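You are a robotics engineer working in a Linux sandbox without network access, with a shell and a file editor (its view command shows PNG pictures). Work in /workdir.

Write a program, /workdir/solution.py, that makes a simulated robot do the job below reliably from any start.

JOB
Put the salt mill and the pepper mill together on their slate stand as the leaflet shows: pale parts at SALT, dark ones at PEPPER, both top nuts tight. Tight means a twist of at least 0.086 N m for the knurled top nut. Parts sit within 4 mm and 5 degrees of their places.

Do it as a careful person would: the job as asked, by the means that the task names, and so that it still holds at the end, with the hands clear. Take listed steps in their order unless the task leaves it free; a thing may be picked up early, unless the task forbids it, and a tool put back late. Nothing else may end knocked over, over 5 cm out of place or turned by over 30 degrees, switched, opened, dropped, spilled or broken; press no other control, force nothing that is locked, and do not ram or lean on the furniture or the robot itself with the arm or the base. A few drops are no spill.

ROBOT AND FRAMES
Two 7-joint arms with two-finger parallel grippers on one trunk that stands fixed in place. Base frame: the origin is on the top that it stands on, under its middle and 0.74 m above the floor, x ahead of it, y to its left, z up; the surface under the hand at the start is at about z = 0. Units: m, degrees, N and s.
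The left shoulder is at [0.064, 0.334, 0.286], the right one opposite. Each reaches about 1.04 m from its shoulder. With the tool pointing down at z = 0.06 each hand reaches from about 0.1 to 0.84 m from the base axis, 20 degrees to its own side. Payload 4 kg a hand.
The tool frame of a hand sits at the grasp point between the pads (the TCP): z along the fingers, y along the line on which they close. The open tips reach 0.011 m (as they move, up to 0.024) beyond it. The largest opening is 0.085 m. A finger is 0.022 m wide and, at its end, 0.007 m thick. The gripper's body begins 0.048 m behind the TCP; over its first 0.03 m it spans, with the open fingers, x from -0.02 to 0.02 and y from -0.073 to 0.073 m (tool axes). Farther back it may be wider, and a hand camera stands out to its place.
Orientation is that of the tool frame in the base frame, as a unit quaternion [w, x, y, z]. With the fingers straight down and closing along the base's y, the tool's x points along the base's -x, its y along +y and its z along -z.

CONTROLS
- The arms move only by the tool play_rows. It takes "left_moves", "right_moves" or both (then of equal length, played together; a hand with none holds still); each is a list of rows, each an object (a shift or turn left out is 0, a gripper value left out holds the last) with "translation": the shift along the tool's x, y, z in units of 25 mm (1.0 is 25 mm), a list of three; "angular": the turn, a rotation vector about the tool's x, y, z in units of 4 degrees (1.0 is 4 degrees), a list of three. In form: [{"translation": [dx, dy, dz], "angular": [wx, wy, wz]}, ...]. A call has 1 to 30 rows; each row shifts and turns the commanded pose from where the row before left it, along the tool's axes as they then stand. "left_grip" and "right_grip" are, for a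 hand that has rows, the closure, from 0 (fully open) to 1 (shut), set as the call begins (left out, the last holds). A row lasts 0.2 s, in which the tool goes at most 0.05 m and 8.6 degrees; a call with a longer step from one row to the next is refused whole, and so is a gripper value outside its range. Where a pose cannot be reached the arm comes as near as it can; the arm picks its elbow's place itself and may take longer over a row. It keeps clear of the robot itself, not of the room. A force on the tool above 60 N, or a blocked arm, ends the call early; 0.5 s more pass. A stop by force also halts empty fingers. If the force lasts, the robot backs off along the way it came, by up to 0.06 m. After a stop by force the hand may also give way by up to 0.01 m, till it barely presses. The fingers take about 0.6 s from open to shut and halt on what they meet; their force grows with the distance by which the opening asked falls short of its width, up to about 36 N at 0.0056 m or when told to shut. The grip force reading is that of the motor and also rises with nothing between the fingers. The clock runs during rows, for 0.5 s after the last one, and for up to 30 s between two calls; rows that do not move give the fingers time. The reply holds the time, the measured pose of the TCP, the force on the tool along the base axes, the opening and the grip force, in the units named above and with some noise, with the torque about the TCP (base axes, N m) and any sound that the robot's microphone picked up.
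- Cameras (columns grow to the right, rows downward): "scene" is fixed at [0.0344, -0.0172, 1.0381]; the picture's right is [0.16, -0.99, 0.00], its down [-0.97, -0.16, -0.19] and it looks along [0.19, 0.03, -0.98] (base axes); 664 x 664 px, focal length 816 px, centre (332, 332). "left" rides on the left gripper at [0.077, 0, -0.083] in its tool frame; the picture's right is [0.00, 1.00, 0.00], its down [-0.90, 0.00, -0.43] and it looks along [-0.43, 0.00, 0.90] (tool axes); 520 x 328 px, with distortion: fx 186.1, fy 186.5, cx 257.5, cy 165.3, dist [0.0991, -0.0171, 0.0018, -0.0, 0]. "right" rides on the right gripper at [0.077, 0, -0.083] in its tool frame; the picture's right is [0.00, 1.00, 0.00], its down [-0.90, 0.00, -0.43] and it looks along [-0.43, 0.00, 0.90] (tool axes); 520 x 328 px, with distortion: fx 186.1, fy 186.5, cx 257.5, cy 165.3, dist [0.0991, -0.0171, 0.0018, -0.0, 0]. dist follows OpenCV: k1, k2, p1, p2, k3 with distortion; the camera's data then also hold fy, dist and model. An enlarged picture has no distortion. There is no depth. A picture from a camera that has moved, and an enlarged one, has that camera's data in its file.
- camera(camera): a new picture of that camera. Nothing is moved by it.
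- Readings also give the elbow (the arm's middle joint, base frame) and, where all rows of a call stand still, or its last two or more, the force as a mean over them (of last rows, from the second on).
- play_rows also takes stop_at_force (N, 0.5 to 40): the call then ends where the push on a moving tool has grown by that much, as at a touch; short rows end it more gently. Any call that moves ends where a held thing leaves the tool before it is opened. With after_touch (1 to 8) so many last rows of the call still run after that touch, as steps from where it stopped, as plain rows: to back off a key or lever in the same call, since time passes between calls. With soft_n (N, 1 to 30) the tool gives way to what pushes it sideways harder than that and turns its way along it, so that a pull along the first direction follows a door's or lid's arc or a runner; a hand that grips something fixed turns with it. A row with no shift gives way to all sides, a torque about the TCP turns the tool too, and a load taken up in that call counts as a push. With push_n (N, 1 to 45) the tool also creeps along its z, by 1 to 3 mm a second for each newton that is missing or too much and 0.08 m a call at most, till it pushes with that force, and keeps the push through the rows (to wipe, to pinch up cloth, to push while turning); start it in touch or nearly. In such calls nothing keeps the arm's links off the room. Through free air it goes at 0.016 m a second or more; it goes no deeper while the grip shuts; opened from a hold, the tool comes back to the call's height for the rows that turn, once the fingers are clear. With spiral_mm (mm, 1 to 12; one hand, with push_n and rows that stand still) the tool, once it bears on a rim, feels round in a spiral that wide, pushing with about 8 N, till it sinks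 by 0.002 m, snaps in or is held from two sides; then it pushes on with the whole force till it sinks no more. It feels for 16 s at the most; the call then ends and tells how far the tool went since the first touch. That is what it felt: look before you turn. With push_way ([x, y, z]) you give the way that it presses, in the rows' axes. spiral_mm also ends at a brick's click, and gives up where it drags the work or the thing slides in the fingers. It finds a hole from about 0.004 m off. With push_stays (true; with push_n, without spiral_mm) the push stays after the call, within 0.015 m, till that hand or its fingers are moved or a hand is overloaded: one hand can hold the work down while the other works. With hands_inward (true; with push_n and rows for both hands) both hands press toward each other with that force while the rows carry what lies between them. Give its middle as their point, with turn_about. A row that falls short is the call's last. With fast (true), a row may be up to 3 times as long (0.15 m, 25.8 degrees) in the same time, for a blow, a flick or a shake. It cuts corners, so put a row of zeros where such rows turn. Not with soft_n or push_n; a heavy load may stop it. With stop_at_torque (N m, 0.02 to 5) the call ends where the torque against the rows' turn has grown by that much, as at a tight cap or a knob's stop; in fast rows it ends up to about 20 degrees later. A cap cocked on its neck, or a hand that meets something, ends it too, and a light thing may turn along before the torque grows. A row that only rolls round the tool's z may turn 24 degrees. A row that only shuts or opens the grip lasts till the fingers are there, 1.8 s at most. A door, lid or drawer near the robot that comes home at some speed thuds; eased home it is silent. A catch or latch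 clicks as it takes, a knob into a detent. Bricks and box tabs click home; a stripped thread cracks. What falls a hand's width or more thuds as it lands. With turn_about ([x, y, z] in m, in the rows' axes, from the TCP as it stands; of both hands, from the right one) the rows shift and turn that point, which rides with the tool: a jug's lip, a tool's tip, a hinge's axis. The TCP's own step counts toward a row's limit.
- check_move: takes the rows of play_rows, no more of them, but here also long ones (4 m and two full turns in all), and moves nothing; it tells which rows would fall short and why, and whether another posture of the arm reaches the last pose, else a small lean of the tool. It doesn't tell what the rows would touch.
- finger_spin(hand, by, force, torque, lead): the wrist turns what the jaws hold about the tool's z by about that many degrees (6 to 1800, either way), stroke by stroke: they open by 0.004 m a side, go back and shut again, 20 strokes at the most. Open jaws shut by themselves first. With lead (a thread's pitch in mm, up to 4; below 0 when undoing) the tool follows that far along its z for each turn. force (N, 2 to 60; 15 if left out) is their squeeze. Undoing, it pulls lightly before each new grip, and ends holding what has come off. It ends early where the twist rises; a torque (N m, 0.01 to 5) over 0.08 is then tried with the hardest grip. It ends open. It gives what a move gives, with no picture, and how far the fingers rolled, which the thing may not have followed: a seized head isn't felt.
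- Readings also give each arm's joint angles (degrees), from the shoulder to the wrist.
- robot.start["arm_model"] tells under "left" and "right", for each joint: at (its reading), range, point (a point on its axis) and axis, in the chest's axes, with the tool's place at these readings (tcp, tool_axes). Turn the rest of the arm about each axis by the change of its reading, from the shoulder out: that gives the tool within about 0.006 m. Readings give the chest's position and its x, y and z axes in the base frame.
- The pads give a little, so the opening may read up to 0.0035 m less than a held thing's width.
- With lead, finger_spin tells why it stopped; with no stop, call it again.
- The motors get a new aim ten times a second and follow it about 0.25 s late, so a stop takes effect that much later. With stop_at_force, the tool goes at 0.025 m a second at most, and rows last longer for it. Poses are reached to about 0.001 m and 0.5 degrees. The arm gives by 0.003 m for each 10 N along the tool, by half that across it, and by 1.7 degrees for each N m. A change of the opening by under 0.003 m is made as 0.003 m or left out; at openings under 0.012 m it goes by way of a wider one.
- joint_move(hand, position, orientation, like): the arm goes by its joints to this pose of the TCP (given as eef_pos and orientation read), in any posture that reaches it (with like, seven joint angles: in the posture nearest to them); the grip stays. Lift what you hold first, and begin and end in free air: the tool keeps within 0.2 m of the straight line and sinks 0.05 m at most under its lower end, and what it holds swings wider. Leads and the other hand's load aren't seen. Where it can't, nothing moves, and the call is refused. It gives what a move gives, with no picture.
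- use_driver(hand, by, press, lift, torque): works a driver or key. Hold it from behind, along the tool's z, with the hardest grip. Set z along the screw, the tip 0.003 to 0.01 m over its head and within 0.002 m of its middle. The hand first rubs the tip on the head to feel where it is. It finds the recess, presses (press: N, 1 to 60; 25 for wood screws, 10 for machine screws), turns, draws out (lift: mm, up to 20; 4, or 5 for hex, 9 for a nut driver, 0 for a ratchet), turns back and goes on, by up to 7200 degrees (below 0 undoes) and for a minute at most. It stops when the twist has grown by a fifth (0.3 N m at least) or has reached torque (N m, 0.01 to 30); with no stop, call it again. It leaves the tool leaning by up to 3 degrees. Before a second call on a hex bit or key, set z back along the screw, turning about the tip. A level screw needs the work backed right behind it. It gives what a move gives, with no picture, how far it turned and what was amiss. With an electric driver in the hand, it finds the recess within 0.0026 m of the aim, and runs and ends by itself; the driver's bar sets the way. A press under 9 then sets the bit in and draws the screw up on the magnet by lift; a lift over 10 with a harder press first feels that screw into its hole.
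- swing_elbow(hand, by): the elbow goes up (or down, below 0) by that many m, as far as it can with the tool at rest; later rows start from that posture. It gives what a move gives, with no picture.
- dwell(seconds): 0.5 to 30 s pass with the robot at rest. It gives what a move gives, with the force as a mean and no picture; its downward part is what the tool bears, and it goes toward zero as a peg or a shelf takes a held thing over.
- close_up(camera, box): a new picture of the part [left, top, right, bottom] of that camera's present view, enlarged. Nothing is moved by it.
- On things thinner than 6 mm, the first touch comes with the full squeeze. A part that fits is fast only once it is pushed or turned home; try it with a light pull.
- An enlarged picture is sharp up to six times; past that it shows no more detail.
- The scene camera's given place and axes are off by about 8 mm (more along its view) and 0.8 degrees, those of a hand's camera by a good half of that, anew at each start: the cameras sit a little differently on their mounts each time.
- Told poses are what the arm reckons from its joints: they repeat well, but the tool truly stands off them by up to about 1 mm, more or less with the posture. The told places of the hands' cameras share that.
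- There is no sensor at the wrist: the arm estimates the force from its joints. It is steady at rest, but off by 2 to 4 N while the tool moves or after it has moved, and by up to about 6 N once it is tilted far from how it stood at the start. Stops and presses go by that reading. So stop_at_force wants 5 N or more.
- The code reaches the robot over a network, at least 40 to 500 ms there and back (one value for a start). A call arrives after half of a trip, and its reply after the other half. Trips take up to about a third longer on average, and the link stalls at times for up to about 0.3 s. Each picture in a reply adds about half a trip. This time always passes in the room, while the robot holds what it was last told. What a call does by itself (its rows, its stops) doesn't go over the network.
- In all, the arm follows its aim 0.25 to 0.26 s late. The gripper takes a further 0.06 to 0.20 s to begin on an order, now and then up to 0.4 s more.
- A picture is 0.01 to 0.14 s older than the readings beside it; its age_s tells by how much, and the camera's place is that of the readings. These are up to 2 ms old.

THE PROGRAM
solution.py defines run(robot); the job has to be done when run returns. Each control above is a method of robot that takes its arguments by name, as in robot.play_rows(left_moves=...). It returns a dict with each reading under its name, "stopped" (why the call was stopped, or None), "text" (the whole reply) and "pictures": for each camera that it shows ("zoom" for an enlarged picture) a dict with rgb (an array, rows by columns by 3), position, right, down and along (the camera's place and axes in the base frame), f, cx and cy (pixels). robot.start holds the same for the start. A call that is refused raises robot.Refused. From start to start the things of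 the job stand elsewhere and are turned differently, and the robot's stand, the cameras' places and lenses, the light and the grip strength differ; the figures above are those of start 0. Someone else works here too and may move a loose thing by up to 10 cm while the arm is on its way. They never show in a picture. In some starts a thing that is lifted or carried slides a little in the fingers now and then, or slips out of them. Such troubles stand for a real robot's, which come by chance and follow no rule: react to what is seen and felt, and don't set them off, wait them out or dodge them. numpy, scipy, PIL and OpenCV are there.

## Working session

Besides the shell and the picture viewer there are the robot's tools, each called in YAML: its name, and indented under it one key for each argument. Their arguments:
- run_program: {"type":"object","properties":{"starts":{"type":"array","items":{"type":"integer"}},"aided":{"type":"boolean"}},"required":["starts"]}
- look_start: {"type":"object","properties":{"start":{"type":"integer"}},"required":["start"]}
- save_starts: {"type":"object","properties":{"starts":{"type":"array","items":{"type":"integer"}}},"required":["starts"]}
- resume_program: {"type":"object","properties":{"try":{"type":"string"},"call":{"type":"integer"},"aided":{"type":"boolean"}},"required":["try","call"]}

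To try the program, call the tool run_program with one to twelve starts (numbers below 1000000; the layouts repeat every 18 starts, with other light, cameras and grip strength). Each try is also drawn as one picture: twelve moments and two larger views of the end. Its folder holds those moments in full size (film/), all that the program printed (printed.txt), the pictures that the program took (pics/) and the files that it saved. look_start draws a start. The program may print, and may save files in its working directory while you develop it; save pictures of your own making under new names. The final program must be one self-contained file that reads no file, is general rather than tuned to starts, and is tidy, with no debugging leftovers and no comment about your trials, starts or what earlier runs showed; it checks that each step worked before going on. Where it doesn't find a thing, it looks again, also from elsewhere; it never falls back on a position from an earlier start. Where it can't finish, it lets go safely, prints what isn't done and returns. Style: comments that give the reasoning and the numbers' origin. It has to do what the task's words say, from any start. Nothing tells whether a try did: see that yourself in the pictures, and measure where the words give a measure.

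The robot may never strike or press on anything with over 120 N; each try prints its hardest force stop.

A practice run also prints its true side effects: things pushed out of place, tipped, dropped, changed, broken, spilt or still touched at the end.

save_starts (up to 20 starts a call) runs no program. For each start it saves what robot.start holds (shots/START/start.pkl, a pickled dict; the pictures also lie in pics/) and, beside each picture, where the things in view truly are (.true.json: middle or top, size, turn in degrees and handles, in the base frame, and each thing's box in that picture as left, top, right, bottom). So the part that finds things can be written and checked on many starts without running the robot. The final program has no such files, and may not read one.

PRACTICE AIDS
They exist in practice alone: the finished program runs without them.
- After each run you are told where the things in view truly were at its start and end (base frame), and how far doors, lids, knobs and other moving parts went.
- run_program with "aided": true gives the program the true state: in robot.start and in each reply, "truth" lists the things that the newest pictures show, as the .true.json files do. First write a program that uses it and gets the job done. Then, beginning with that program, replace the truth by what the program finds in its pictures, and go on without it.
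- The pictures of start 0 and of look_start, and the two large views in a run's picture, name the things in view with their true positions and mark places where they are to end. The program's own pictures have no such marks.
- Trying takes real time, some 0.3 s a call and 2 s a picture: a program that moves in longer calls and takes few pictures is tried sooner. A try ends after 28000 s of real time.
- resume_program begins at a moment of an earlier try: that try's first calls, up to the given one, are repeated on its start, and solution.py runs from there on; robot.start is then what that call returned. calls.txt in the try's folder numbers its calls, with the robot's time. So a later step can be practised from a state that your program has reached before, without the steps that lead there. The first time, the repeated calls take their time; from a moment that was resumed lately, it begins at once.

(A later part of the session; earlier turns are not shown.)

run_program:
  starts: [135,136,137,138,139,140]

```text
start 135: the program ran to its end; ended at 1783 s after 668 calls; force stops 0; side effects: none; picture: runs/041_start135/film.png
truly, at the start (base frame, m): mill spindle middle [0.467, -0.094, 0.069], turned 99.0 degrees; salt grinding ring middle [0.111, -0.098, 0.007], turned -134.0 degrees; salt mill barrel middle [0.351, 0.075, 0.046], turned 176.0 degrees; drive plate middle [0.157, 0.09, 0.006], turned 129.0 degrees; salt mill head middle [0.275, -0.246, 0.02], turned -37.0 degrees; mill spindle middle [0.363, -0.152, 0.069], turned 95.0 degrees; pepper grinding ring middle [0.275, 0.222, 0.007], turned 178.0 degrees; pepper mill barrel middle [0.422, -0.262, 0.046], turned -172.0 degrees; drive plate middle [0.084, -0.186, 0.006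], turned 170.0 degrees; pepper mill head middle [0.354, 0.283, 0.02], turned 155.0 degrees; knurled top nut middle [0.392, 0.154, 0.009], turned -179.0 degrees; knurled top nut middle [0.421, -0.152, 0.009], turned 115.0 degrees; spindle block middle [0.373, -0.04, 0.009], turned -90.0 degrees; leaflet middle [0.603, -0.018, 0.133], turned -89.0 degrees; slate mill stand middle [0.248, -0.04, 0.018], turned -90.0 degrees
truly, at the end (base frame, m): salt mill barrel middle [0.256, 0.015, 0.072], turned 172.0 degrees; salt mill head middle [0.257, 0.015, 0.138], turned 48.0 degrees; pepper mill barrel middle [0.257, -0.094, 0.072], turned -174.0 degrees; pepper mill head middle [0.257, -0.094, 0.138], turned 152.0 degrees; knurled top nut middle [0.256, 0.015, 0.166], turned 153.0 degrees; knurled top nut middle [0.256, -0.095, 0.166], turned 84.0 degrees; star face plate middle [0.348, -0.498, 0.01], turned -54.0 degrees
salt mill, drive plate: the drive plate does not go onto its seat; looking again
Both mills are put together, with their top nuts tight.

start 136: the program ran to its end; ended at 2023 s after 793 calls; force stops 0; side effects: none; picture: runs/041_start136/film.png
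truly, at the start (base frame, m): mill spindle middle [0.41, 0.149, 0.069], turned -25.0 degrees; salt grinding ring middle [0.46, -0.178, 0.007], turned 90.0 degrees; salt mill barrel middle [0.36, -0.296, 0.046], turned -70.0 degrees; drive plate middle [0.455, -0.017, 0.006], turned -50.0 degrees; salt mill head middle [0.201, -0.257, 0.02], turned -71.0 degrees; mill spindle middle [0.218, -0.339, 0.069], turned 13.0 degrees; pepper grinding ring middle [0.343, 0.023, 0.007], turned 40.0 degrees; pepper mill barrel middle [0.36, -0.21, 0.046], turned -93.0 degrees; drive plate middle [0.155, -0.144, 0.006], turned 137.0 degrees; pepper mill head middle [0.032, 0.116, 0.02], turned -81.0 degrees; knurled top nut middle [0.157, 0.197, 0.009], turned 18.0 degrees; knurled top nut middle [0.294, -0.263, 0.009], turned 92.0 degrees; leaflet middle [0.608, -0.071, 0.133], turned -90.0 degrees; spindle block middle [0.373, -0.09, 0.009], turned -90.0 degrees; slate mill stand middle [0.248, -0.09, 0.018], turned -90.0 degrees
truly, at the end (base frame, m): mill spindle middle [0.256, -0.035, 0.098], turned -3.0 degrees; salt grinding ring middle [0.255, -0.034, 0.046], turned 85.0 degrees; salt mill barrel middle [0.256, -0.034, 0.072], turned -44.0 degrees; drive plate middle [0.256, -0.035, 0.12], turned -77.0 degrees; salt mill head middle [0.256, -0.035, 0.138], turned 16.0 degrees; pepper grinding ring middle [0.256, -0.146, 0.046], turned 34.0 degrees; pepper mill barrel middle [0.255, -0.147, 0.072], turned -115.0 degrees; pepper mill head middle [0.256, -0.145, 0.138], turned -31.0 degrees; knurled top nut middle [0.256, -0.035, 0.166], turned -10.0 degrees; knurled top nut middle [0.256, -0.145, 0.166], turned 151.0 degrees; star face plate middle [0.348, -0.547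, 0.01], turned -54.0 degrees
salt mill, barrel: stopped in row 5 (right hand): the held thing left the tool; the commanded pose is now the measured one; looking again
salt mill, drive plate: the drive plate does not go onto its seat; looking again
Both mills are put together, with their top nuts tight.

start 137: the program ran to its end; ended at 1371 s after 508 calls; force stops 0; side effects: none; picture: runs/041_start137/film.png
truly, at the start (base frame, m): mill spindle middle [0.467, 0.003, 0.069], turned 67.0 degrees; salt grinding ring middle [0.427, -0.229, 0.007], turned 100.0 degrees; salt mill barrel middle [0.295, 0.235, 0.046], turned 65.0 degrees; drive plate middle [0.45, 0.101, 0.006], turned 47.0 degrees; salt mill head middle [0.181, -0.196, 0.02], turned -175.0 degrees; mill spindle middle [0.354, -0.176, 0.069], turned -69.0 degrees; pepper grinding ring middle [0.157, 0.061, 0.007], turned -23.0 degrees; pepper mill barrel middle [0.306, -0.265, 0.046], turned 172.0 degrees; drive plate middle [0.144, -0.273, 0.006], turned 47.0 degrees; pepper mill head middle [0.136, 0.243, 0.02], turned -10.0 degrees; knurled top nut middle [0.21, 0.107, 0.009], turned -67.0 degrees; knurled top nut middle [0.228, -0.284, 0.009], turned -125.0 degrees; leaflet middle [0.613, -0.097, 0.133], turned -90.0 degrees; spindle block middle [0.373, -0.04, 0.009], turned -90.0 degrees; slate mill stand middle [0.248, -0.04, 0.018], turned -90.0 degrees
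truly, at the end (base frame, m): mill spindle middle [0.256, 0.015, 0.098], turned 86.0 degrees; salt mill barrel middle [0.257, 0.016, 0.072], turned 60.0 degrees; drive plate middle [0.256, 0.016, 0.12], turned 42.0 degrees; salt mill head middle [0.257, 0.015, 0.138], turned 180.0 degrees; pepper mill barrel middle [0.257, -0.096, 0.072], turned 167.0 degrees; pepper mill head middle [0.256, -0.096, 0.138], turned 15.0 degrees; knurled top nut middle [0.256, 0.015, 0.166], turned -103.0 degrees; knurled top nut middle [0.256, -0.095, 0.166], turned -159.0 degrees; star face plate middle [0.348, -0.498, 0.01], turned -54.0 degrees
Both mills are put together, with their top nuts tight.

start 138: the program ran to its end; ended at 1494 s after 517 calls; force stops 0; side effects: none; picture: runs/041_start138/film.png
truly, at the start (base frame, m): mill spindle middle [0.103, 0.046, 0.069], turned 135.0 degrees; salt grinding ring middle [0.139, -0.136, 0.007], turned 71.0 degrees; salt mill barrel middle [0.328, 0.149, 0.046], turned 21.0 degrees; drive plate middle [0.189, 0.061, 0.006], turned 160.0 degrees; salt mill head middle [0.467, -0.063, 0.02], turned 80.0 degrees; mill spindle middle [0.473, -0.176, 0.069], turned 57.0 degrees; pepper grinding ring middle [0.064, -0.203, 0.007], turned 71.0 degrees; pepper mill barrel middle [0.289, -0.318, 0.046], turned 126.0 degrees; drive plate middle [0.254, 0.049, 0.006], turned 85.0 degrees; pepper mill head middle [0.237, 0.173, 0.02], turned 18.0 degrees; knurled top nut middle [0.383, 0.059, 0.009], turned -143.0 degrees; knurled top nut middle [0.328, -0.225, 0.009], turned -40.0 degrees; spindle block middle [0.373, -0.09, 0.009], turned -90.0 degrees; leaflet middle [0.624, -0.097, 0.133], turned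 -89.0 degrees; slate mill stand middle [0.248, -0.09, 0.018], turned -90.0 degrees
truly, at the end (base frame, m): salt mill barrel middle [0.256, -0.035, 0.072], turned 16.0 degrees; salt mill head middle [0.257, -0.035, 0.138], turned 76.0 degrees; mill spindle middle [0.256, -0.145, 0.098], turned 87.0 degrees; pepper mill barrel middle [0.257, -0.144, 0.072], turned 138.0 degrees; drive plate middle [0.257, -0.144, 0.12], turned 77.0 degrees; pepper mill head middle [0.257, -0.145, 0.138], turned -16.0 degrees; knurled top nut middle [0.256, -0.035, 0.166], turned 155.0 degrees; knurled top nut middle [0.256, -0.145, 0.166], turned -80.0 degrees; star face plate middle [0.348, -0.547, 0.01], turned -54.0 degrees
Both mills are put together, with their top nuts tight.

start 139: the program ran to its end; ended at 1346 s after 509 calls; force stops 0; side effects: none; picture: runs/041_start139/film.png
truly, at the start (base frame, m): mill spindle middle [0.367, -0.193, 0.069], turned 69.0 degrees; salt grinding ring middle [0.139, -0.151, 0.007], turned 180.0 degrees; salt mill barrel middle [0.374, 0.089, 0.046], turned 21.0 degrees; drive plate middle [0.087, 0.175, 0.006], turned -61.0 degrees; salt mill head middle [0.324, -0.329, 0.02], turned 75.0 degrees; mill spindle middle [0.229, -0.237, 0.069], turned -59.0 degrees; pepper grinding ring middle [0.235, 0.065, 0.007], turned 118.0 degrees; pepper mill barrel middle [0.417, -0.32, 0.046], turned -131.0 degrees; drive plate middle [0.123, 0.016, 0.006], turned 128.0 degrees; pepper mill head middle [0.293, 0.185, 0.02], turned -40.0 degrees; knurled top nut middle [0.293, 0.071, 0.009], turned -69.0 degrees; knurled top nut middle [0.393, -0.245, 0.009], turned 165.0 degrees; leaflet middle [0.572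, -0.091, 0.133], turned -90.0 degrees; spindle block middle [0.373, -0.09, 0.009], turned -90.0 degrees; slate mill stand middle [0.248, -0.09, 0.018], turned -90.0 degrees
truly, at the end (base frame, m): mill spindle middle [0.256, -0.035, 0.098], turned 86.0 degrees; salt mill barrel middle [0.255, -0.034, 0.072], turned 2.0 degrees; salt mill head middle [0.255, -0.035, 0.138], turned 70.0 degrees; mill spindle middle [0.256, -0.145, 0.098], turned -95.0 degrees; pepper grinding ring middle [0.256, -0.144, 0.046], turned 114.0 degrees; pepper mill barrel middle [0.256, -0.144, 0.072], turned -135.0 degrees; pepper mill head middle [0.256, -0.145, 0.138], turned -45.0 degrees; knurled top nut middle [0.256, -0.035, 0.166], turned -103.0 degrees; knurled top nut middle [0.256, -0.145, 0.166], turned 133.0 degrees; star face plate middle [0.348, -0.547, 0.01], turned -54.0 degrees
Both mills are put together, with their top nuts tight.

start 140: the program ran to its end; ended at 1857 s after 747 calls; force stops 0; side effects: none; picture: runs/041_start140/film.png
truly, at the start (base frame, m): mill spindle middle [0.52, -0.108, 0.045], turned -89.0 degrees; salt grinding ring middle [0.358, -0.223, 0.007], turned -79.0 degrees; salt mill barrel middle [0.411, 0.154, 0.046], turned -83.0 degrees; drive plate middle [0.217, 0.197, 0.006], turned -82.0 degrees; salt mill head middle [0.247, -0.19, 0.02], turned -117.0 degrees; mill spindle middle [0.34, -0.105, 0.069], turned -56.0 degrees; pepper grinding ring middle [0.086, 0.052, 0.007], turned -61.0 degrees; pepper mill barrel middle [0.474, 0.059, 0.046], turned -57.0 degrees; drive plate middle [0.439, -0.154, 0.006], turned 149.0 degrees; pepper mill head middle [0.135, 0.175, 0.02], turned -81.0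 degrees; knurled top nut middle [0.292, 0.172, 0.009], turned 97.0 degrees; knurled top nut middle [0.434, -0.013, 0.009], turned 68.0 degrees; spindle block middle [0.373, 0.01, 0.009], turned -90.0 degrees; slate mill stand middle [0.248, 0.01, 0.018], turned -90.0 degrees; leaflet middle [0.627, 0.01, 0.133], turned -90.0 degrees
truly, at the end (base frame, m): mill spindle middle [0.256, 0.065, 0.098], turned -2.0 degrees; salt mill barrel middle [0.257, 0.065, 0.072], turned -85.0 degrees; salt mill head middle [0.257, 0.065, 0.138], turned -118.0 degrees; mill spindle middle [0.256, -0.045, 0.098], turned -93.0 degrees; pepper mill barrel middle [0.257, -0.046, 0.072], turned -59.0 degrees; drive plate middle [0.256, -0.045, 0.12], turned 148.0 degrees; pepper mill head middle [0.257, -0.045, 0.138], turned -54.0 degrees; knurled top nut middle [0.256, 0.065, 0.166], turned 68.0 degrees; knurled top nut middle [0.256, -0.045, 0.166], turned 39.0 degrees; star face plate middle [0.348, -0.447, 0.01], turned -54.0 degrees
pepper mill, grinding ring: a head nearby has been moved; looking again
pepper mill, grinding ring: a head nearby has been moved; looking again
pepper mill, grinding ring: a head nearby has been moved; looking again
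Both mills are put together, with their top nuts tight.
```

View /workdir/runs/041_start135/film.png

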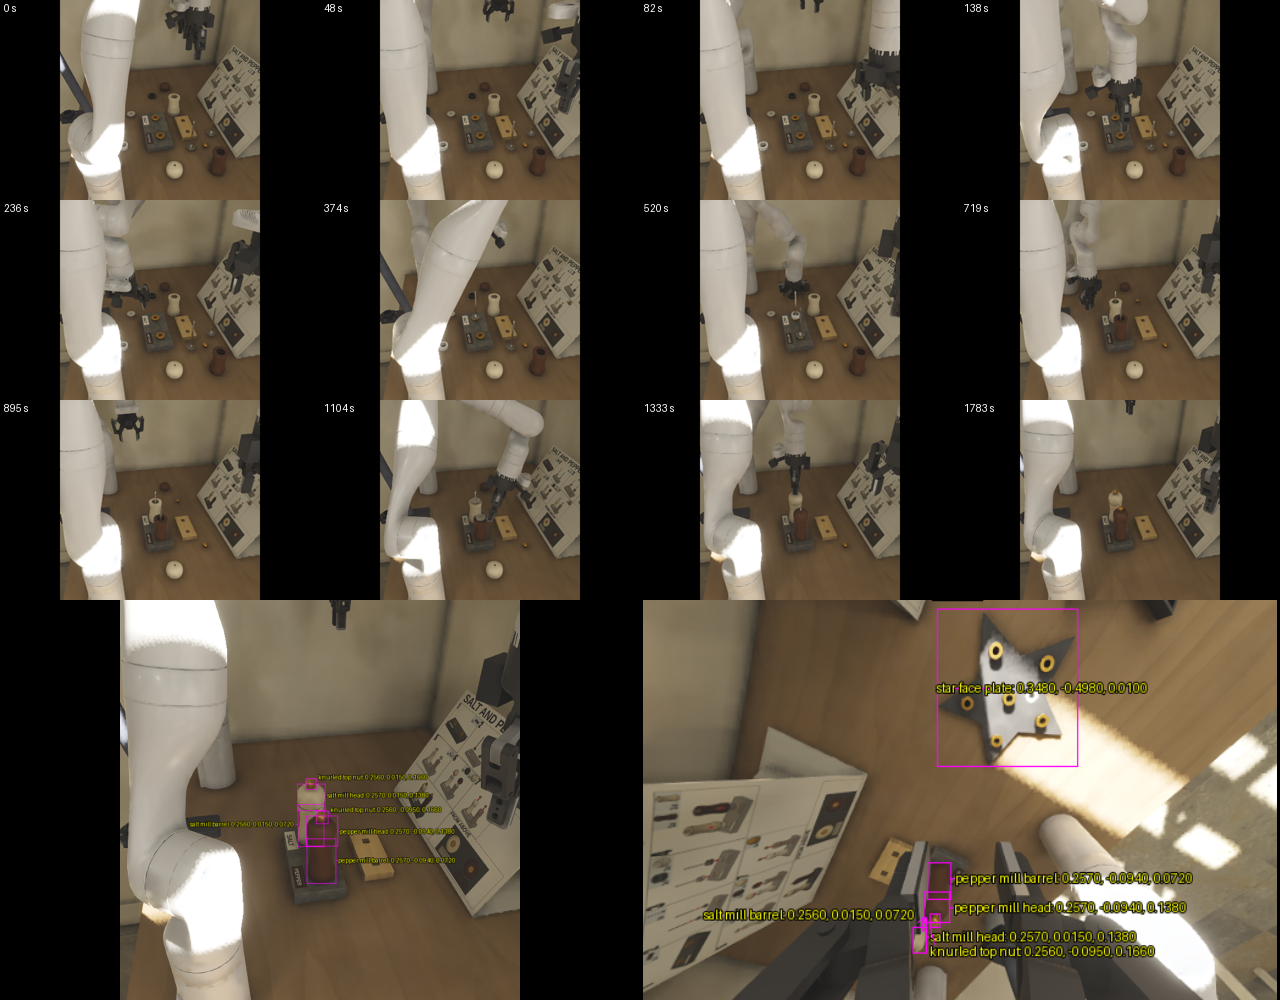

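View /workdir/runs/041_start140/film.png

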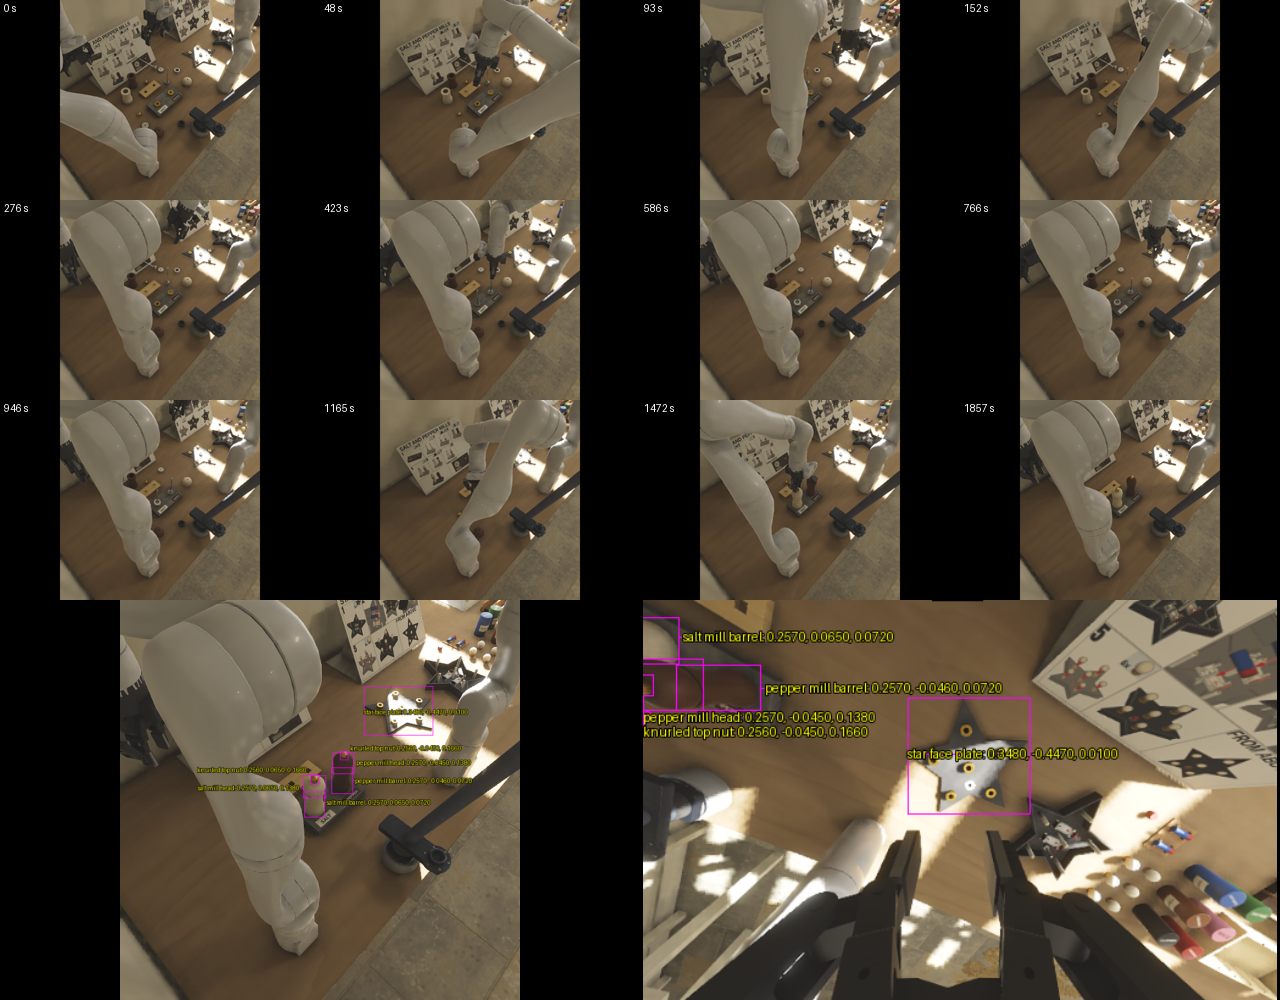

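```bash
cd /workdir; cat dev/pm.py; ls runs/041_start135/pics | head -8; ls runs/041_start135/pics | wc -l; sed -n 1,5p runs/041_start135/calls.txt; cat runs/041_start135/printed.txt
```

```text
"pm.py RUN call call ...: montage of the close_ups at these call numbers of a final-build run"
import sys,os
from PIL import Image, ImageDraw
d='/workdir/runs/'+sys.argv[1]
C=[l.split() for l in open(d+'/calls.txt') if 'close_up' in l]
fs=sorted((f for f in os.listdir(d+'/pics') if f.endswith('zoom.png')),key=lambda f:int(f.split('_')[0]))
assert len(C)==len(fs),(len(C),len(fs))
sel=[]
for i in map(int,sys.argv[2:]):
    k=min(range(len(C)),key=lambda k:abs(int(C[k][0])-i))
    if k not in sel: sel.append(k)
W,H=390,246
M=Image.new('RGB',(W*4,H*((len(sel)+3)//4)))
for j,k in enumerate(sel):
    im=Image.open(d+'/pics/'+fs[k]).resize((W,H)); ImageDraw.Draw(im).text((3,3),f'{C[k][0]} {C[k][1]}s',fill=(255,255,0)); M.paste(im,(j%4*W,j//4*H))
M.save('/workdir/v/m.png')
000_left.json
000_left.png
000_right.json
000_right.png
000_scene.json
000_scene.png
012_zoom.json
012_zoom.png
316
1 1.8 s play_rows
2 2.9 s play_rows
3 5.3 s joint_move
4 7.7 s joint_move
5 9.9 s joint_move
salt mill, drive plate: the drive plate does not go onto its seat; looking again
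Both mills are put together, with their top nuts tight.
```

```bash
cd /workdir/runs; awk '$2>690 && $2<1080' 041_start135/calls.txt | awk '{printf "%s:%d:%s ", $1,$2,substr($4,1,1)}'; echo; echo; awk '$2>400 && $2<1010' 041_start140/calls.txt | awk '{printf "%s:%d:%s ", $1,$2,substr($4,1,1)}'; echo; grep -n "nearby" -B22 -A6 ../dev/src/85_grasp.py ../dev/src/80_survey.py | cut -d- -f2- | cut -c1-130
```

```text
316:690:c 317:693:j 318:693:c 319:696:j 320:697:c 321:701:j 322:703:j 323:705:p 324:707:j 325:710:j 326:710:c 327:710:c 328:712:p 329:715:p 330:717:p 331:719:p 332:724:p 333:724:c 334:726:p 335:726:c 336:728:p 337:731:p 338:732:p 339:736:p 340:737:p 341:738:p 342:740:p 343:741:p 344:742:p 345:744:p 346:745:p 347:747:p 348:749:p 349:750:p 350:751:p 351:753:p 352:754:p 353:755:p 354:757:p 355:758:p 356:760:p 357:762:p 358:763:p 359:765:p 360:767:p 361:767:c 362:769:p 363:769:c 364:771:p 365:774:p 366:775:p 367:779:p 368:780:p 369:781:p 370:783:p 371:784:p 372:785:p 373:787:p 374:788:p 375:789:p 376:791:p 377:792:p 378:794:p 379:796:p 380:797:p 381:798:p 382:800:p 383:801:p 384:802:p 385:804:p 386:805:p 387:807:p 388:809:p 389:809:c 390:811:p 391:811:c 392:813:p 393:816:p 394:817:p 395:821:p 396:822:p 397:823:p 398:825:p 399:826:p 400:827:p 401:829:p 402:830:p 403:832:p 404:834:p 405:835:p 406:836:p 407:838:p 408:839:p 409:840:p 410:842:p 411:843:p 412:844:p 413:846:p 414:847:p 415:849:p 416:854:p 417:857:p 418:859:p 419:861:p 420:862:p 421:865:j 422:867:j 423:869:j 424:870:c 425:872:j 426:872:c 427:874:j 428:874:c 429:877:j 430:878:c 431:880:j 432:882:j 433:882:c 434:895:j 435:897:j 436:897:c 437:900:j 438:901:c 439:904:j 440:904:c 441:907:j 442:907:c 443:909:j 444:910:c 445:913:j 446:915:j 447:918:j 448:918:c 449:920:j 450:923:j 451:923:c 452:925:j 453:927:j 454:927:c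 455:930:j 456:930:c 457:933:j 458:933:c 459:937:j 460:940:j 461:940:c 462:943:j 463:944:c 464:946:j 465:947:c 466:950:j 467:950:c 468:953:j 469:954:c 470:965:j 471:968:j 472:971:j 473:972:c 474:975:j 475:975:c 476:978:j 477:978:c 478:981:p 479:983:j 480:984:c 481:984:c 482:985:p 483:989:p 484:991:p 485:993:p 486:997:p 487:998:c 488:1000:p 489:1000:c 490:1002:p 491:1004:p 492:1006:p 493:1012:p 494:1014:p 495:1016:p 496:1019:p 497:1021:j 498:1022:c 499:1024:j 500:1027:j 501:1027:c 502:1030:j 503:1032:j 504:1032:c 505:1036:j 506:1039:j 507:1040:p 508:1043:j 509:1046:j 510:1046:c 511:1047:c 512:1048:p 513:1052:p 514:1054:p 515:1056:p 516:1061:p 517:1062:c 518:1063:p 519:1064:c 520:1066:p 521:1068:p 522:1070:p 523:1076:p 524:1078:p 

192:401:j 193:401:c 194:405:j 195:408:j 196:411:p 197:411:c 198:411:c 199:412:c 200:413:p 201:416:p 202:417:p 203:420:p 204:421:p 205:423:p 206:425:j 207:427:j 208:427:c 209:430:j 210:432:j 211:432:c 212:435:j 213:437:j 214:437:c 215:440:p 216:443:j 217:446:j 218:448:j 219:448:c 220:449:c 221:450:p 222:453:p 223:455:p 224:456:p 225:463:p 226:463:c 227:464:p 228:466:p 229:467:p 230:473:p 231:480:p 232:481:p 233:485:p 234:487:j 235:490:j 236:490:c 237:493:j 238:496:j 239:496:c 240:499:j 241:501:j 242:501:c 243:505:j 244:507:j 245:508:p 246:511:j 247:514:j 248:516:j 249:518:j 250:518:c 251:519:c 252:522:j 253:524:j 254:527:j 255:529:j 256:529:c 257:531:j 258:533:j 259:533:c 260:535:j 261:536:c 262:538:j 263:538:c 264:541:j 265:541:c 266:550:j 267:552:j 268:553:c 269:556:j 270:556:c 271:559:j 272:559:c 273:561:j 274:561:c 275:564:j 276:564:c 277:567:j 278:570:j 279:573:j 280:576:j 281:576:c 282:578:j 283:578:c 284:580:j 285:583:j 286:583:c 287:586:j 288:588:j 289:588:c 290:590:j 291:591:c 292:600:j 293:603:j 294:605:j 295:608:j 296:610:j 297:613:j 298:613:c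 299:616:j 300:618:j 301:621:j 302:623:j 303:626:j 304:626:c 305:629:j 306:629:c 307:632:j 308:632:c 309:634:j 310:634:c 311:637:j 312:637:c 313:642:j 314:643:p 315:645:j 316:647:j 317:650:j 318:650:c 319:650:c 320:653:j 321:656:j 322:658:j 323:661:j 324:661:c 325:664:j 326:664:c 327:667:j 328:667:c 329:670:j 330:670:c 331:673:j 332:673:c 333:684:j 334:687:j 335:687:c 336:689:j 337:689:c 338:693:j 339:693:c 340:695:j 341:695:c 342:697:j 343:699:j 344:699:c 345:702:j 346:705:j 347:705:c 348:707:j 349:707:c 350:709:j 351:711:j 352:711:c 353:714:j 354:716:j 355:716:c 356:719:j 357:719:c 358:726:j 359:729:j 360:732:j 361:734:j 362:736:j 363:738:j 364:741:j 365:741:c 366:743:j 367:745:j 368:748:j 369:748:c 370:751:j 371:753:j 372:755:j 373:755:c 374:758:j 375:761:j 376:761:c 377:763:j 378:765:j 379:765:c 380:768:j 381:769:c 382:774:j 383:775:p 384:778:j 385:781:j 386:783:j 387:783:c 388:784:c 389:787:j 390:790:j 391:792:j 392:796:j 393:799:j 394:802:j 395:802:c 396:805:j 397:808:j 398:809:c 399:812:j 400:815:j 401:818:j 402:821:j 403:825:j 404:827:j 405:828:c 406:831:j 407:831:c 408:833:j 409:833:c 410:844:j 411:847:j 412:847:c 413:850:j 414:852:j 415:852:c 416:855:j 417:858:j 418:859:c 419:861:j 420:861:c 421:864:j 422:864:c 423:866:j 424:869:j 425:871:j 426:871:c 427:875:j 428:878:j 429:881:j 430:884:j 431:884:c 432:886:j 433:889:j 434:889:c 435:892:j 436:894:j 437:894:c 438:896:j 439:896:c 440:907:j 441:910:j 442:912:j 443:915:j 444:917:j 445:917:c 446:921:j 447:924:j 448:926:j 449:926:c 450:929:j 451:929:c 452:932:j 453:934:j 454:935:c 455:937:j 456:937:c 457:940:j 458:940:c 459:946:j 460:948:j 461:949:p 462:952:j 463:955:j 464:958:j 465:959:c 466:959:c 467:960:p 468:963:p 469:965:p 470:967:p 471:971:p 472:972:c 473:973:p 474:974:p 475:975:p 476:982:p 477:989:p 478:990:p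 479:993:p 480:996:j 481:996:c 482:1000:j 483:1000:c 484:1002:j 485:1005:j 486:1005:c 487:1008:p 
203-    def stroke(self, hand, tool, way):
204-        """Feels for the touch that is due at the pose `tool`, and goes along `way` a millimetre deeper: about 10 N."""
205-        if not self.line(hand, tool.raised(0.008), 0.008, stop_at_force=8):
206-            self.line(hand, tool.raised(-0.008), 0.0015, stop_at_force=6)
207-        start = self.pose(hand).raised(-0.001)
208-        self.glide(hand, polyline([self.aim[hand], start, start.moved(STROKE * way)], 0.003), stop_at_force=25)
209-        note("  drawn", hand, way, tool.frame[:, 2], (start.origin - tool.origin) * 1e3, self.now[hand + "_contact_force"], se
210-        self.line(hand, self.aim[hand].raised(HOVER), 0.008)
211-
212-    def shots(self, hand, shape, pose):
213-        """Views of a part from where the hand is. The long spindle gets a second one of its foot."""
214-        views = [self.look(hand, pose.at(shape.height / 2), shape.extent + 0.014)]
215-        return views + ([self.look(hand, pose.at(0.02), 0.03)] if shape is SPINDLE else [])
216-
217-    def check_neighbours(self, hand, part):
218-        """Before the hand goes down among them: the tall things round about must still be where they were."""
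219-        tool = self.pose(hand)
220-        gripper = Solid(tool.place([0, 0, -0.04]), (0.014, 0.08, 0.06), tool.frame)
221-        views = [self.look(hand, part.middle(), 0.3).behind([gripper])]
222-        for other in self.loose():
223-            if other is not part and other.shape.height > 0.03 and length(other.middle() - part.middle()) < 0.2:
224-                if not self.still_there(views, other, 0.25):       # far off in one wide view, little shows
../dev/src/85_grasp.py:225:                    raise Trouble(f"a {other.shape.name} nearby has been moved")
226-
227-    def locate(self, hand, part):
228-        """Where exactly the part under the hand lies now."""
229-        shape, pose = part.shape, part.pose
230-        views = self.screened(self.shots(hand, shape, pose), part)
231-        # One view tells no heights; a part that stands on the table has the table's.
```

```bash
cd /workdir/dev; python3 pm.py 041_start135 326 327 333 335 361 363 389 391 480 481 487 489 498 501 504 519; cp ../v/m.png ../v/m135.png; python3 pm.py 041_start140 251 319 388 466; cp ../v/m.png ../v/m140.png; grep -n "def still_there" -A22 src/*.py | cut -c1-150
```

```text
src/80_survey.py:133:    def still_there(self, views, thing, least=0.4):
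src/80_survey.py-134-        _, match, share = fit(self.screened(views, thing), thing.shape, thing.pose, on_table(0.003))
src/80_survey.py-135-        note("still", thing.shape.name, match, share)
src/80_survey.py-136-        return share < 0.3 or match > least
src/80_survey.py-137-
src/80_survey.py-138-    def find_stand(self, views):
src/80_survey.py-139-        spots, found = grid((0.1, -0.3), (0.5, 0.3), 0.005), []
src/80_survey.py-140-        # One view at a time, since the cameras' errors, not yet known, set the views a centimetre apart.
src/80_survey.py-141-        for view in views:
src/80_survey.py-142-            for _, pose in scan([view], STAND, spots, 0.005, spun(range(0, 360, 4)), 1):
src/80_survey.py-143-                pose, match, share = fit([view], STAND, pose, anywhere(0.01) + twists(4 * UP))
src/80_survey.py-144-                found.append((match * share, Pose(pose.origin * [1, 1, 0], pose.frame)))
src/80_survey.py-145-        if not found or best_first(found)[0][0] < 0.4:
src/80_survey.py-146-            raise Trouble("the stand was not found")
src/80_survey.py-147-        if self.stand is None:
src/80_survey.py-148-            self.stand = Thing(STAND, best_first(found)[0][1])
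src/80_survey.py-149-            self.things.append(self.stand)
src/80_survey.py-150-        self.place_stand(best_first(found)[0][1])
src/80_survey.py-151-
src/80_survey.py-152-    def place_stand(self, pose):
src/80_survey.py-153-        for part in self.parts():
src/80_survey.py-154-            if part.mill:
src/80_survey.py-155-                part.pose = pose.carrying(self.stand.pose.seeing(part.pose))
```

View /workdir/v/m135.png

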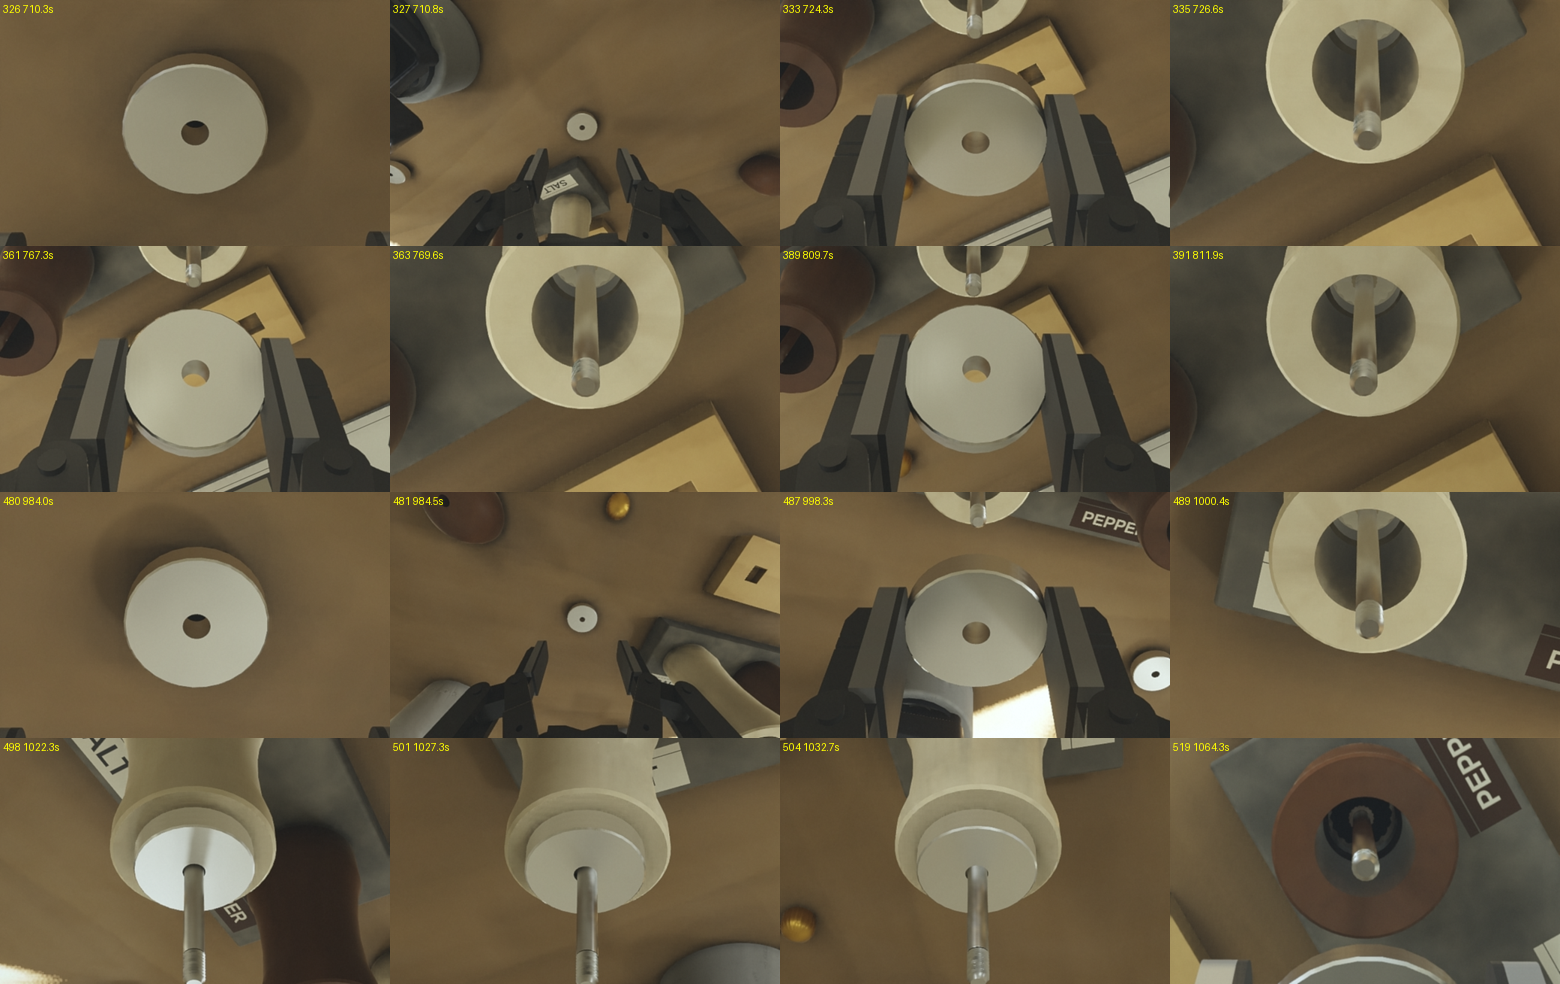

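View /workdir/v/m140.png

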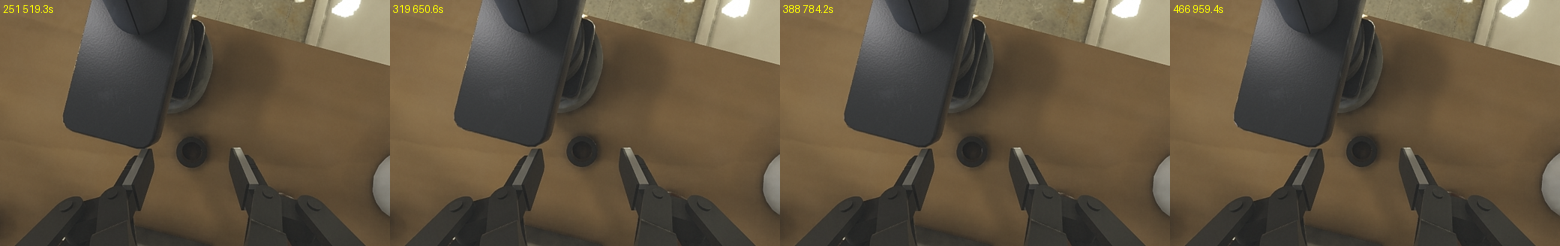

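```bash
cd /workdir/runs; awk '$2>560 && $2<1330' 041_start136/calls.txt | awk '{printf "%s%s ", $1,substr($4,1,1)}'; echo; cd ../dev; sed -n 20,135p src/80_survey.py | grep -v "note("; sed -n 227,336p src/85_grasp.py | grep -v "note("
```

```text
261p 262p 263p 264p 265p 266p 267p 268p 269p 270p 271p 272p 273p 274p 275j 276j 277j 278c 279j 280c 281j 282c 283p 284j 285j 286c 287c 288p 289p 290p 291p 292p 293p 294j 295j 296j 297j 298c 299j 300c 301j 302j 303j 304j 305j 306j 307j 308c 309j 310c 311j 312j 313j 314c 315j 316j 317c 318j 319c 320j 321j 322c 323j 324c 325j 326c 327j 328j 329j 330c 331j 332c 333j 334c 335j 336c 337j 338c 339j 340j 341c 342j 343c 344j 345c 346j 347c 348j 349c 350j 351c 352j 353c 354j 355j 356c 357p 358j 359c 360c 361p 362p 363p 364p 365p 366c 367p 368p 369p 370p 371p 372p 373p 374p 375j 376c 377j 378j 379c 380j 381c 382p 383j 384j 385c 386c 387p 388p 389p 390p 391p 392c 393p 394p 395p 396p 397p 398p 399p 400p 401j 402j 403c 404j 405c 406j 407c 408p 409j 410j 411j 412c 413c 414p 415p 416p 417p 418p 419c 420p 421c 422p 423p 424p 425p 426p 427p 428p 429p 430p 431p 432p 433p 434p 435p 436p 437p 438p 439p 440p 441p 442p 443p 444p 445p 446p 447c 448p 449c 450p 451p 452p 453p 454p 455p 456p 457p 458p 459p 460p 461p 462p 463p 464p 465p 466p 467p 468p 469p 470p 471p 472p 473p 474p 475p 476c 477p 478c 479p 480p 481p 482p 483p 484p 485p 486p 487p 488p 489p 490p 491p 492p 493p 494p 495p 496p 497p 498p 499p 500p 501p 502p 503p 504p 505p 506p 507p 508p 509j 510j 511j 512j 513c 514j 515c 516j 517c 518j 519c 520j 521c 522j 523j 524c 525j 526c 527j 528j 529c 530j 531c 532j 533c 534j 535j 536j 537j 538c 539j 540j 541c 542j 543j 544j 545j 546j 547j 548c 549j 550j 551c 552j 553c 554j 555j 556j 557j 558j 559j 560c 561j 562j 563j 564c 565j 566j 567j 568c 569j 570j 571c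 572j 573c 574j 575c 576j 577j 578c 579j 580j 581c 582j 583j 584j 585j 586c 587j 588c 589j 590j 591c 592j 593c 594j 595j 596p 597j 598j 599c 600c 601p 602p 603p 604p 605p 606c 607p 608c 609p 610p 611p 612p 613p 614p 615p 616j 617c 618j 619c 620j 621j 622j 623c 624j 625j 626p 627j 628j 629j 630j 631c 632c 633p 634p 635p 636p 

def spun(yaws):
    return [Pose(np.zeros(3)).spun(yaw) for yaw in yaws]


class Surveyor(Mover):
    """Finds the stand, the leaflet and the parts, and learns how the cameras sit on the hands."""

    def __init__(self, robot):
        super().__init__(robot)
        self.stand = self.block = self.leaflet = self.sides = None
        self.stands = {}            # the stand's pose as each arm reckons it; they differ by about a millimetre
        self.sockets = {}           # for each mill, its socket in the stand's frame
        self.rounds, self.first_views = 0, []
        self.walls = np.array([0.66, 0.46, 0.51])       # how far ahead, to the left and to the right there is no wall
        self.fixed = TRUNK[:1] + column(self.arms["left"]) + column(self.arms["right"])

    def parts(self, shape=None):
        return [thing for thing in self.things if thing.shape in (PARTS if shape is None else [shape])]

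    def loose(self, shape=None):
        return [part for part in self.parts(shape) if part.mill is None]

    def seat(self, hand, shape, mill):
        stand = self.stands.get(hand, self.stand.pose)
        return Pose(stand.place(self.sockets[mill] + shape.seat * UP), stand.frame)

    def shaft_of(self, part):
        """The mill on whose socket or shaft the part sits, at whatever height; else None."""
        for mill in MILLS:
            off = part.pose.origin - self.seat(None, part.shape, mill).origin
            if part.pose.axis[2] > 0.8 and length(off[:2]) < 0.014 and off[2] > -0.006:
                return mill
        return None

    def screened(self, views, but=None):
        solids = [solid for part in self.parts() if part is not but for solid in part.solids()]
        return [view.behind(solids) for view in views]

    def fence(self, unknown=False):
        """Keeps the arms out of all space that is not known to be free."""
        (right, left), walls = self.sides or (-0.3, 0.3), self.walls
        # Beside the parts there may be low things of other jobs.
        self.bounds = [box((-1, left, -1), (2, 2, 0.04)), box((-1, -2, -1), (2, right, 0.04))]
        self.bounds += [Solid((wall + 2) * way, (2, 2, 2)) for wall, way in zip(walls, OUTWARD)]
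        if unknown:
            self.bounds.append(box((-1, -2, -1), (2, 2, 0.16)))         # no loose part is taller
        if self.leaflet is None:
            self.bounds.append(box((0.45, -2, -1), (2, 2, 0.3)))
        else:
            # A slab behind its leaning face, 5 cm too wide on either side; more leaflets may stand in line with it.
            face = self.leaflet.pose.carrying(Pose(np.zeros(3), turn([0, np.radians(20), 0])))
            self.bounds += [Solid(face.place([0.05, 0, 0.142]), (0.05, 0.26, 0.142), face.frame),
                            box((face.origin[0] - 0.02, -2, -1), (2, right - 0.04, 0.3))]

    def overview(self):
        """Views from above that cover the table, from other sides at each call."""
        views = {hand: [] for hand in HANDS}
        yaws, leans, distances = combinations(np.arange(0, 360, 30.0), [-12, 0, 15], [0.39, 0.45])
        for hand, side in zip(HANDS, (1, -1)):
            self.park(OTHER[hand])
            for x, y in TILES:
                target = np.array([x, side * y, 0.02])
                off = np.abs(wrap(yaws - azimuth(target) - 135 * self.rounds))
                costs = off / 1.5 + np.abs(leans + 5) + 600 * distances
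                with contextlib.suppress(NoWay):
                    self.face(hand, target, distances, yaws, leans, costs)
                    views[hand].append(self.look(hand, target, 0.19 if self.rounds else 0.16))
        self.rounds += 1
        self.first_views = self.first_views or views["left"] + views["right"]
        return views

    def views_of(self, target, radius):
        """Close views of a place from three sides, by the hand that is at work or else by the nearer one."""
        yaws, leans, distances = combinations(np.arange(0, 360, 20.0), [-10, 8, 25], [0.2, 0.25, 0.32, 0.42])
        views, far = [], {hand: length(self.arms[hand].shoulder - target) for hand in HANDS}
        for hand in sorted(HANDS, key=lambda hand: far[hand] + 0.2 * (hand in self.parked)):
            costs = 2.5 * (25 - leans) + 800 * distances
            with contextlib.suppress(NoWay):
                while len(views) < 3:
                    self.park(OTHER[hand])
                    yaw = yaws[self.face(hand, target, distances, yaws, leans, costs).index]
                    costs = costs + 4 * np.maximum(0, 75 - np.abs(wrap(yaws - yaw)))
                    views.append(self.look(hand, target, radius))
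        return views

    def survey(self):
        """Looks the whole table over, and brings what is known of it up to date."""
        for hand in HANDS:
            self.park(hand)
        self.fence(unknown=True)
        try:
            tiles, looks = self.overview(), {hand: [] for hand in HANDS}
            views = tiles["left"] + tiles["right"]
            moved = not self.sockets or not self.still_there(views, self.stand)
            if moved:
                self.find_stand(views)
                for hand in HANDS[::-1]:
                    self.learn_camera(hand, HIGH_LOOKS, 0.02, looks[hand], tiles[hand])
                    views += looks[hand]
                self.read_labels(looks["left"] + looks["right"])
            self.find_fixtures(views)
            self.find_standing_parts(views)
        finally:
            self.fence()
        # The hands go lower from here on, so the tall parts are sought first.
        for shape in (BARREL, SPINDLE):
            self.find_other_part(views, shape)
        for hand in HANDS if moved else ():
            self.learn_camera(hand, NEAR_LOOKS, 0.004, looks[hand], tiles[hand])
        for shape in (HEAD, RING, PLATE, NUT):
            self.find_other_part(views, shape)

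    def still_there(self, views, thing, least=0.4):
        _, match, share = fit(self.screened(views, thing), thing.shape, thing.pose, on_table(0.003))
    def locate(self, hand, part):
        """Where exactly the part under the hand lies now."""
        shape, pose = part.shape, part.pose
        views = self.screened(self.shots(hand, shape, pose), part)
        # One view tells no heights; a part that stands on the table has the table's.
        if pose.axis[2] > 0.999 and abs(pose.origin[2]) < 0.004:
            pose = pose.raised(-pose.origin[2])
        freedoms = on_table(0.008) + ([] if abs(pose.axis[2]) > 0.95 else twists(8 * UP))
        pose, match, _ = fit(views, shape, pose, freedoms, shape.height / 2)
        if match < MATCH - 0.05:
            raise Trouble(f"the {shape.name} is no longer where it was")
        return pose

    def close_on(self, grasp):
        """Goes over the part, looks at it again, goes down and shuts the fingers."""
        hand, part, shape, drop = grasp.hand, grasp.part, grasp.part.shape, self.hover_for(grasp.part)
        self.park(OTHER[hand])
        self.spread(hand, grasp.opening)
        space, (tcps, frames) = self.space(hand, grasp.opening), stacked(grasp.tools())
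        options = self.options(hand, space, tcps + drop * UP, frames, 100.0 * grasp.hidden, drop)
        index = self.travel(options, space).index
        if not grasp.hidden[index]:
            part.pose = self.locate(hand, part)
        self.check_neighbours(hand, part)
        tool = grasp.tools()[index]
        self.line(hand, tool.raised(drop))
        self.grasp, self.way_out = grasp, tool.origin[2] + drop
        self.line(hand, tool, 0.008, stop_at_force=12, rest=1)
        if length(self.pose(hand).origin - tool.origin) > 0.003:
            raise NoWay(f"the fingers met something on the way down to the {shape.name}")
        self.grip(hand, 0)
        # The fingers bring the part to their middle.
        grasp.hold = self.pose(hand).seeing(part.pose.spun(grasp.spins[index]))
        grasp.hold.origin[1] -= grasp.hold.at(grasp.hold.local(np.zeros(3))[2])[1]
        self.check_grip(grasp)

    def check_grip(self, grasp):
        # The pads give by up to 3.5 mm.
        if not max(grasp.width - 0.005, 0.003) < self.opening(grasp.hand) < grasp.width + 0.004:
            raise Trouble(f"the {grasp.part.shape.name} is not in the fingers")

    def pick(self, grasp):
        self.close_on(grasp)
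        lift = self.lift_for(grasp.part)
        self.way_out = self.aim[grasp.hand].origin[2] + lift
        self.insist(self.line(grasp.hand, self.aim[grasp.hand].raised(lift), 0.008))
        self.check_grip(grasp)

    def bring(self, grasp, goals, drop=0.0):
        """Carries the part to one of the tool's poses; returns the number of that one."""
        self.park(OTHER[grasp.hand])
        self.way_out, (loaded, empty) = 0.0, self.spaces(grasp)
        index = self.carry(grasp.hand, loaded, goals, drop, empty)
        grasp.part.pose = self.pose(grasp.hand).carrying(grasp.hold)
        self.way_out = self.aim[grasp.hand].origin[2]
        self.check_grip(grasp)
        return index

    def set_down(self, grasp):
        goals, drop = self.over_table(grasp)
        goal = goals[self.bring(grasp, goals, drop)]
        self.line(grasp.hand, goal.raised(0.012 - drop), 0.008, stop_at_force=8) \
            or self.line(grasp.hand, goal.raised(-drop), 0.002, stop_at_force=6, rest=1)
        self.release(grasp)

    def release(self, grasp):
        grasp.part.pose = self.pose(grasp.hand).carrying(grasp.hold)
        self.grip(grasp.hand, grasp.opening)
        self.rise(grasp.hand)
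        self.grasp = None

    def rise(self, hand):
        aim = self.aim[hand]
        if self.way_out > aim.origin[2] + 0.002:
            return self.line(hand, aim.raised(self.way_out - aim.origin[2]), 0.012)
        return None

    def put_away(self, grasp):
        """Sets the part down upright or else lying; where no free place can be reached, right under the hand."""
        hand = grasp.hand
        with contextlib.suppress(Trouble):
            self.rise(hand)
            for grasp.rest in (0, 90):
                with contextlib.suppress(NoWay):
                    return self.set_down(grasp)
        if self.opening(hand) > grasp.width / 2:
            self.way_out = max(self.way_out, self.aim[hand].origin[2])
            self.line(hand, self.aim[hand].raised(-self.aim[hand].origin[2]), 0.003, stop_at_force=6)
        return self.release(grasp)

    def let_go(self):
        """After trouble: what the hand still holds goes gently onto the table, and has to be found anew."""
        grasp = self.grasp
        if grasp is None:
            return
        opening = self.opening(grasp.hand)
        if grasp.width / 2 < opening < grasp.opening - 0.006:
            self.put_away(grasp)
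        else:
            self.release(grasp)
        # Unless it has slipped out, the part is still by the fingers, which have to get clear of it first.
        if opening > grasp.width / 2:
            with contextlib.suppress(Trouble):
                self.park(grasp.hand)
        self.things.remove(grasp.part)
```

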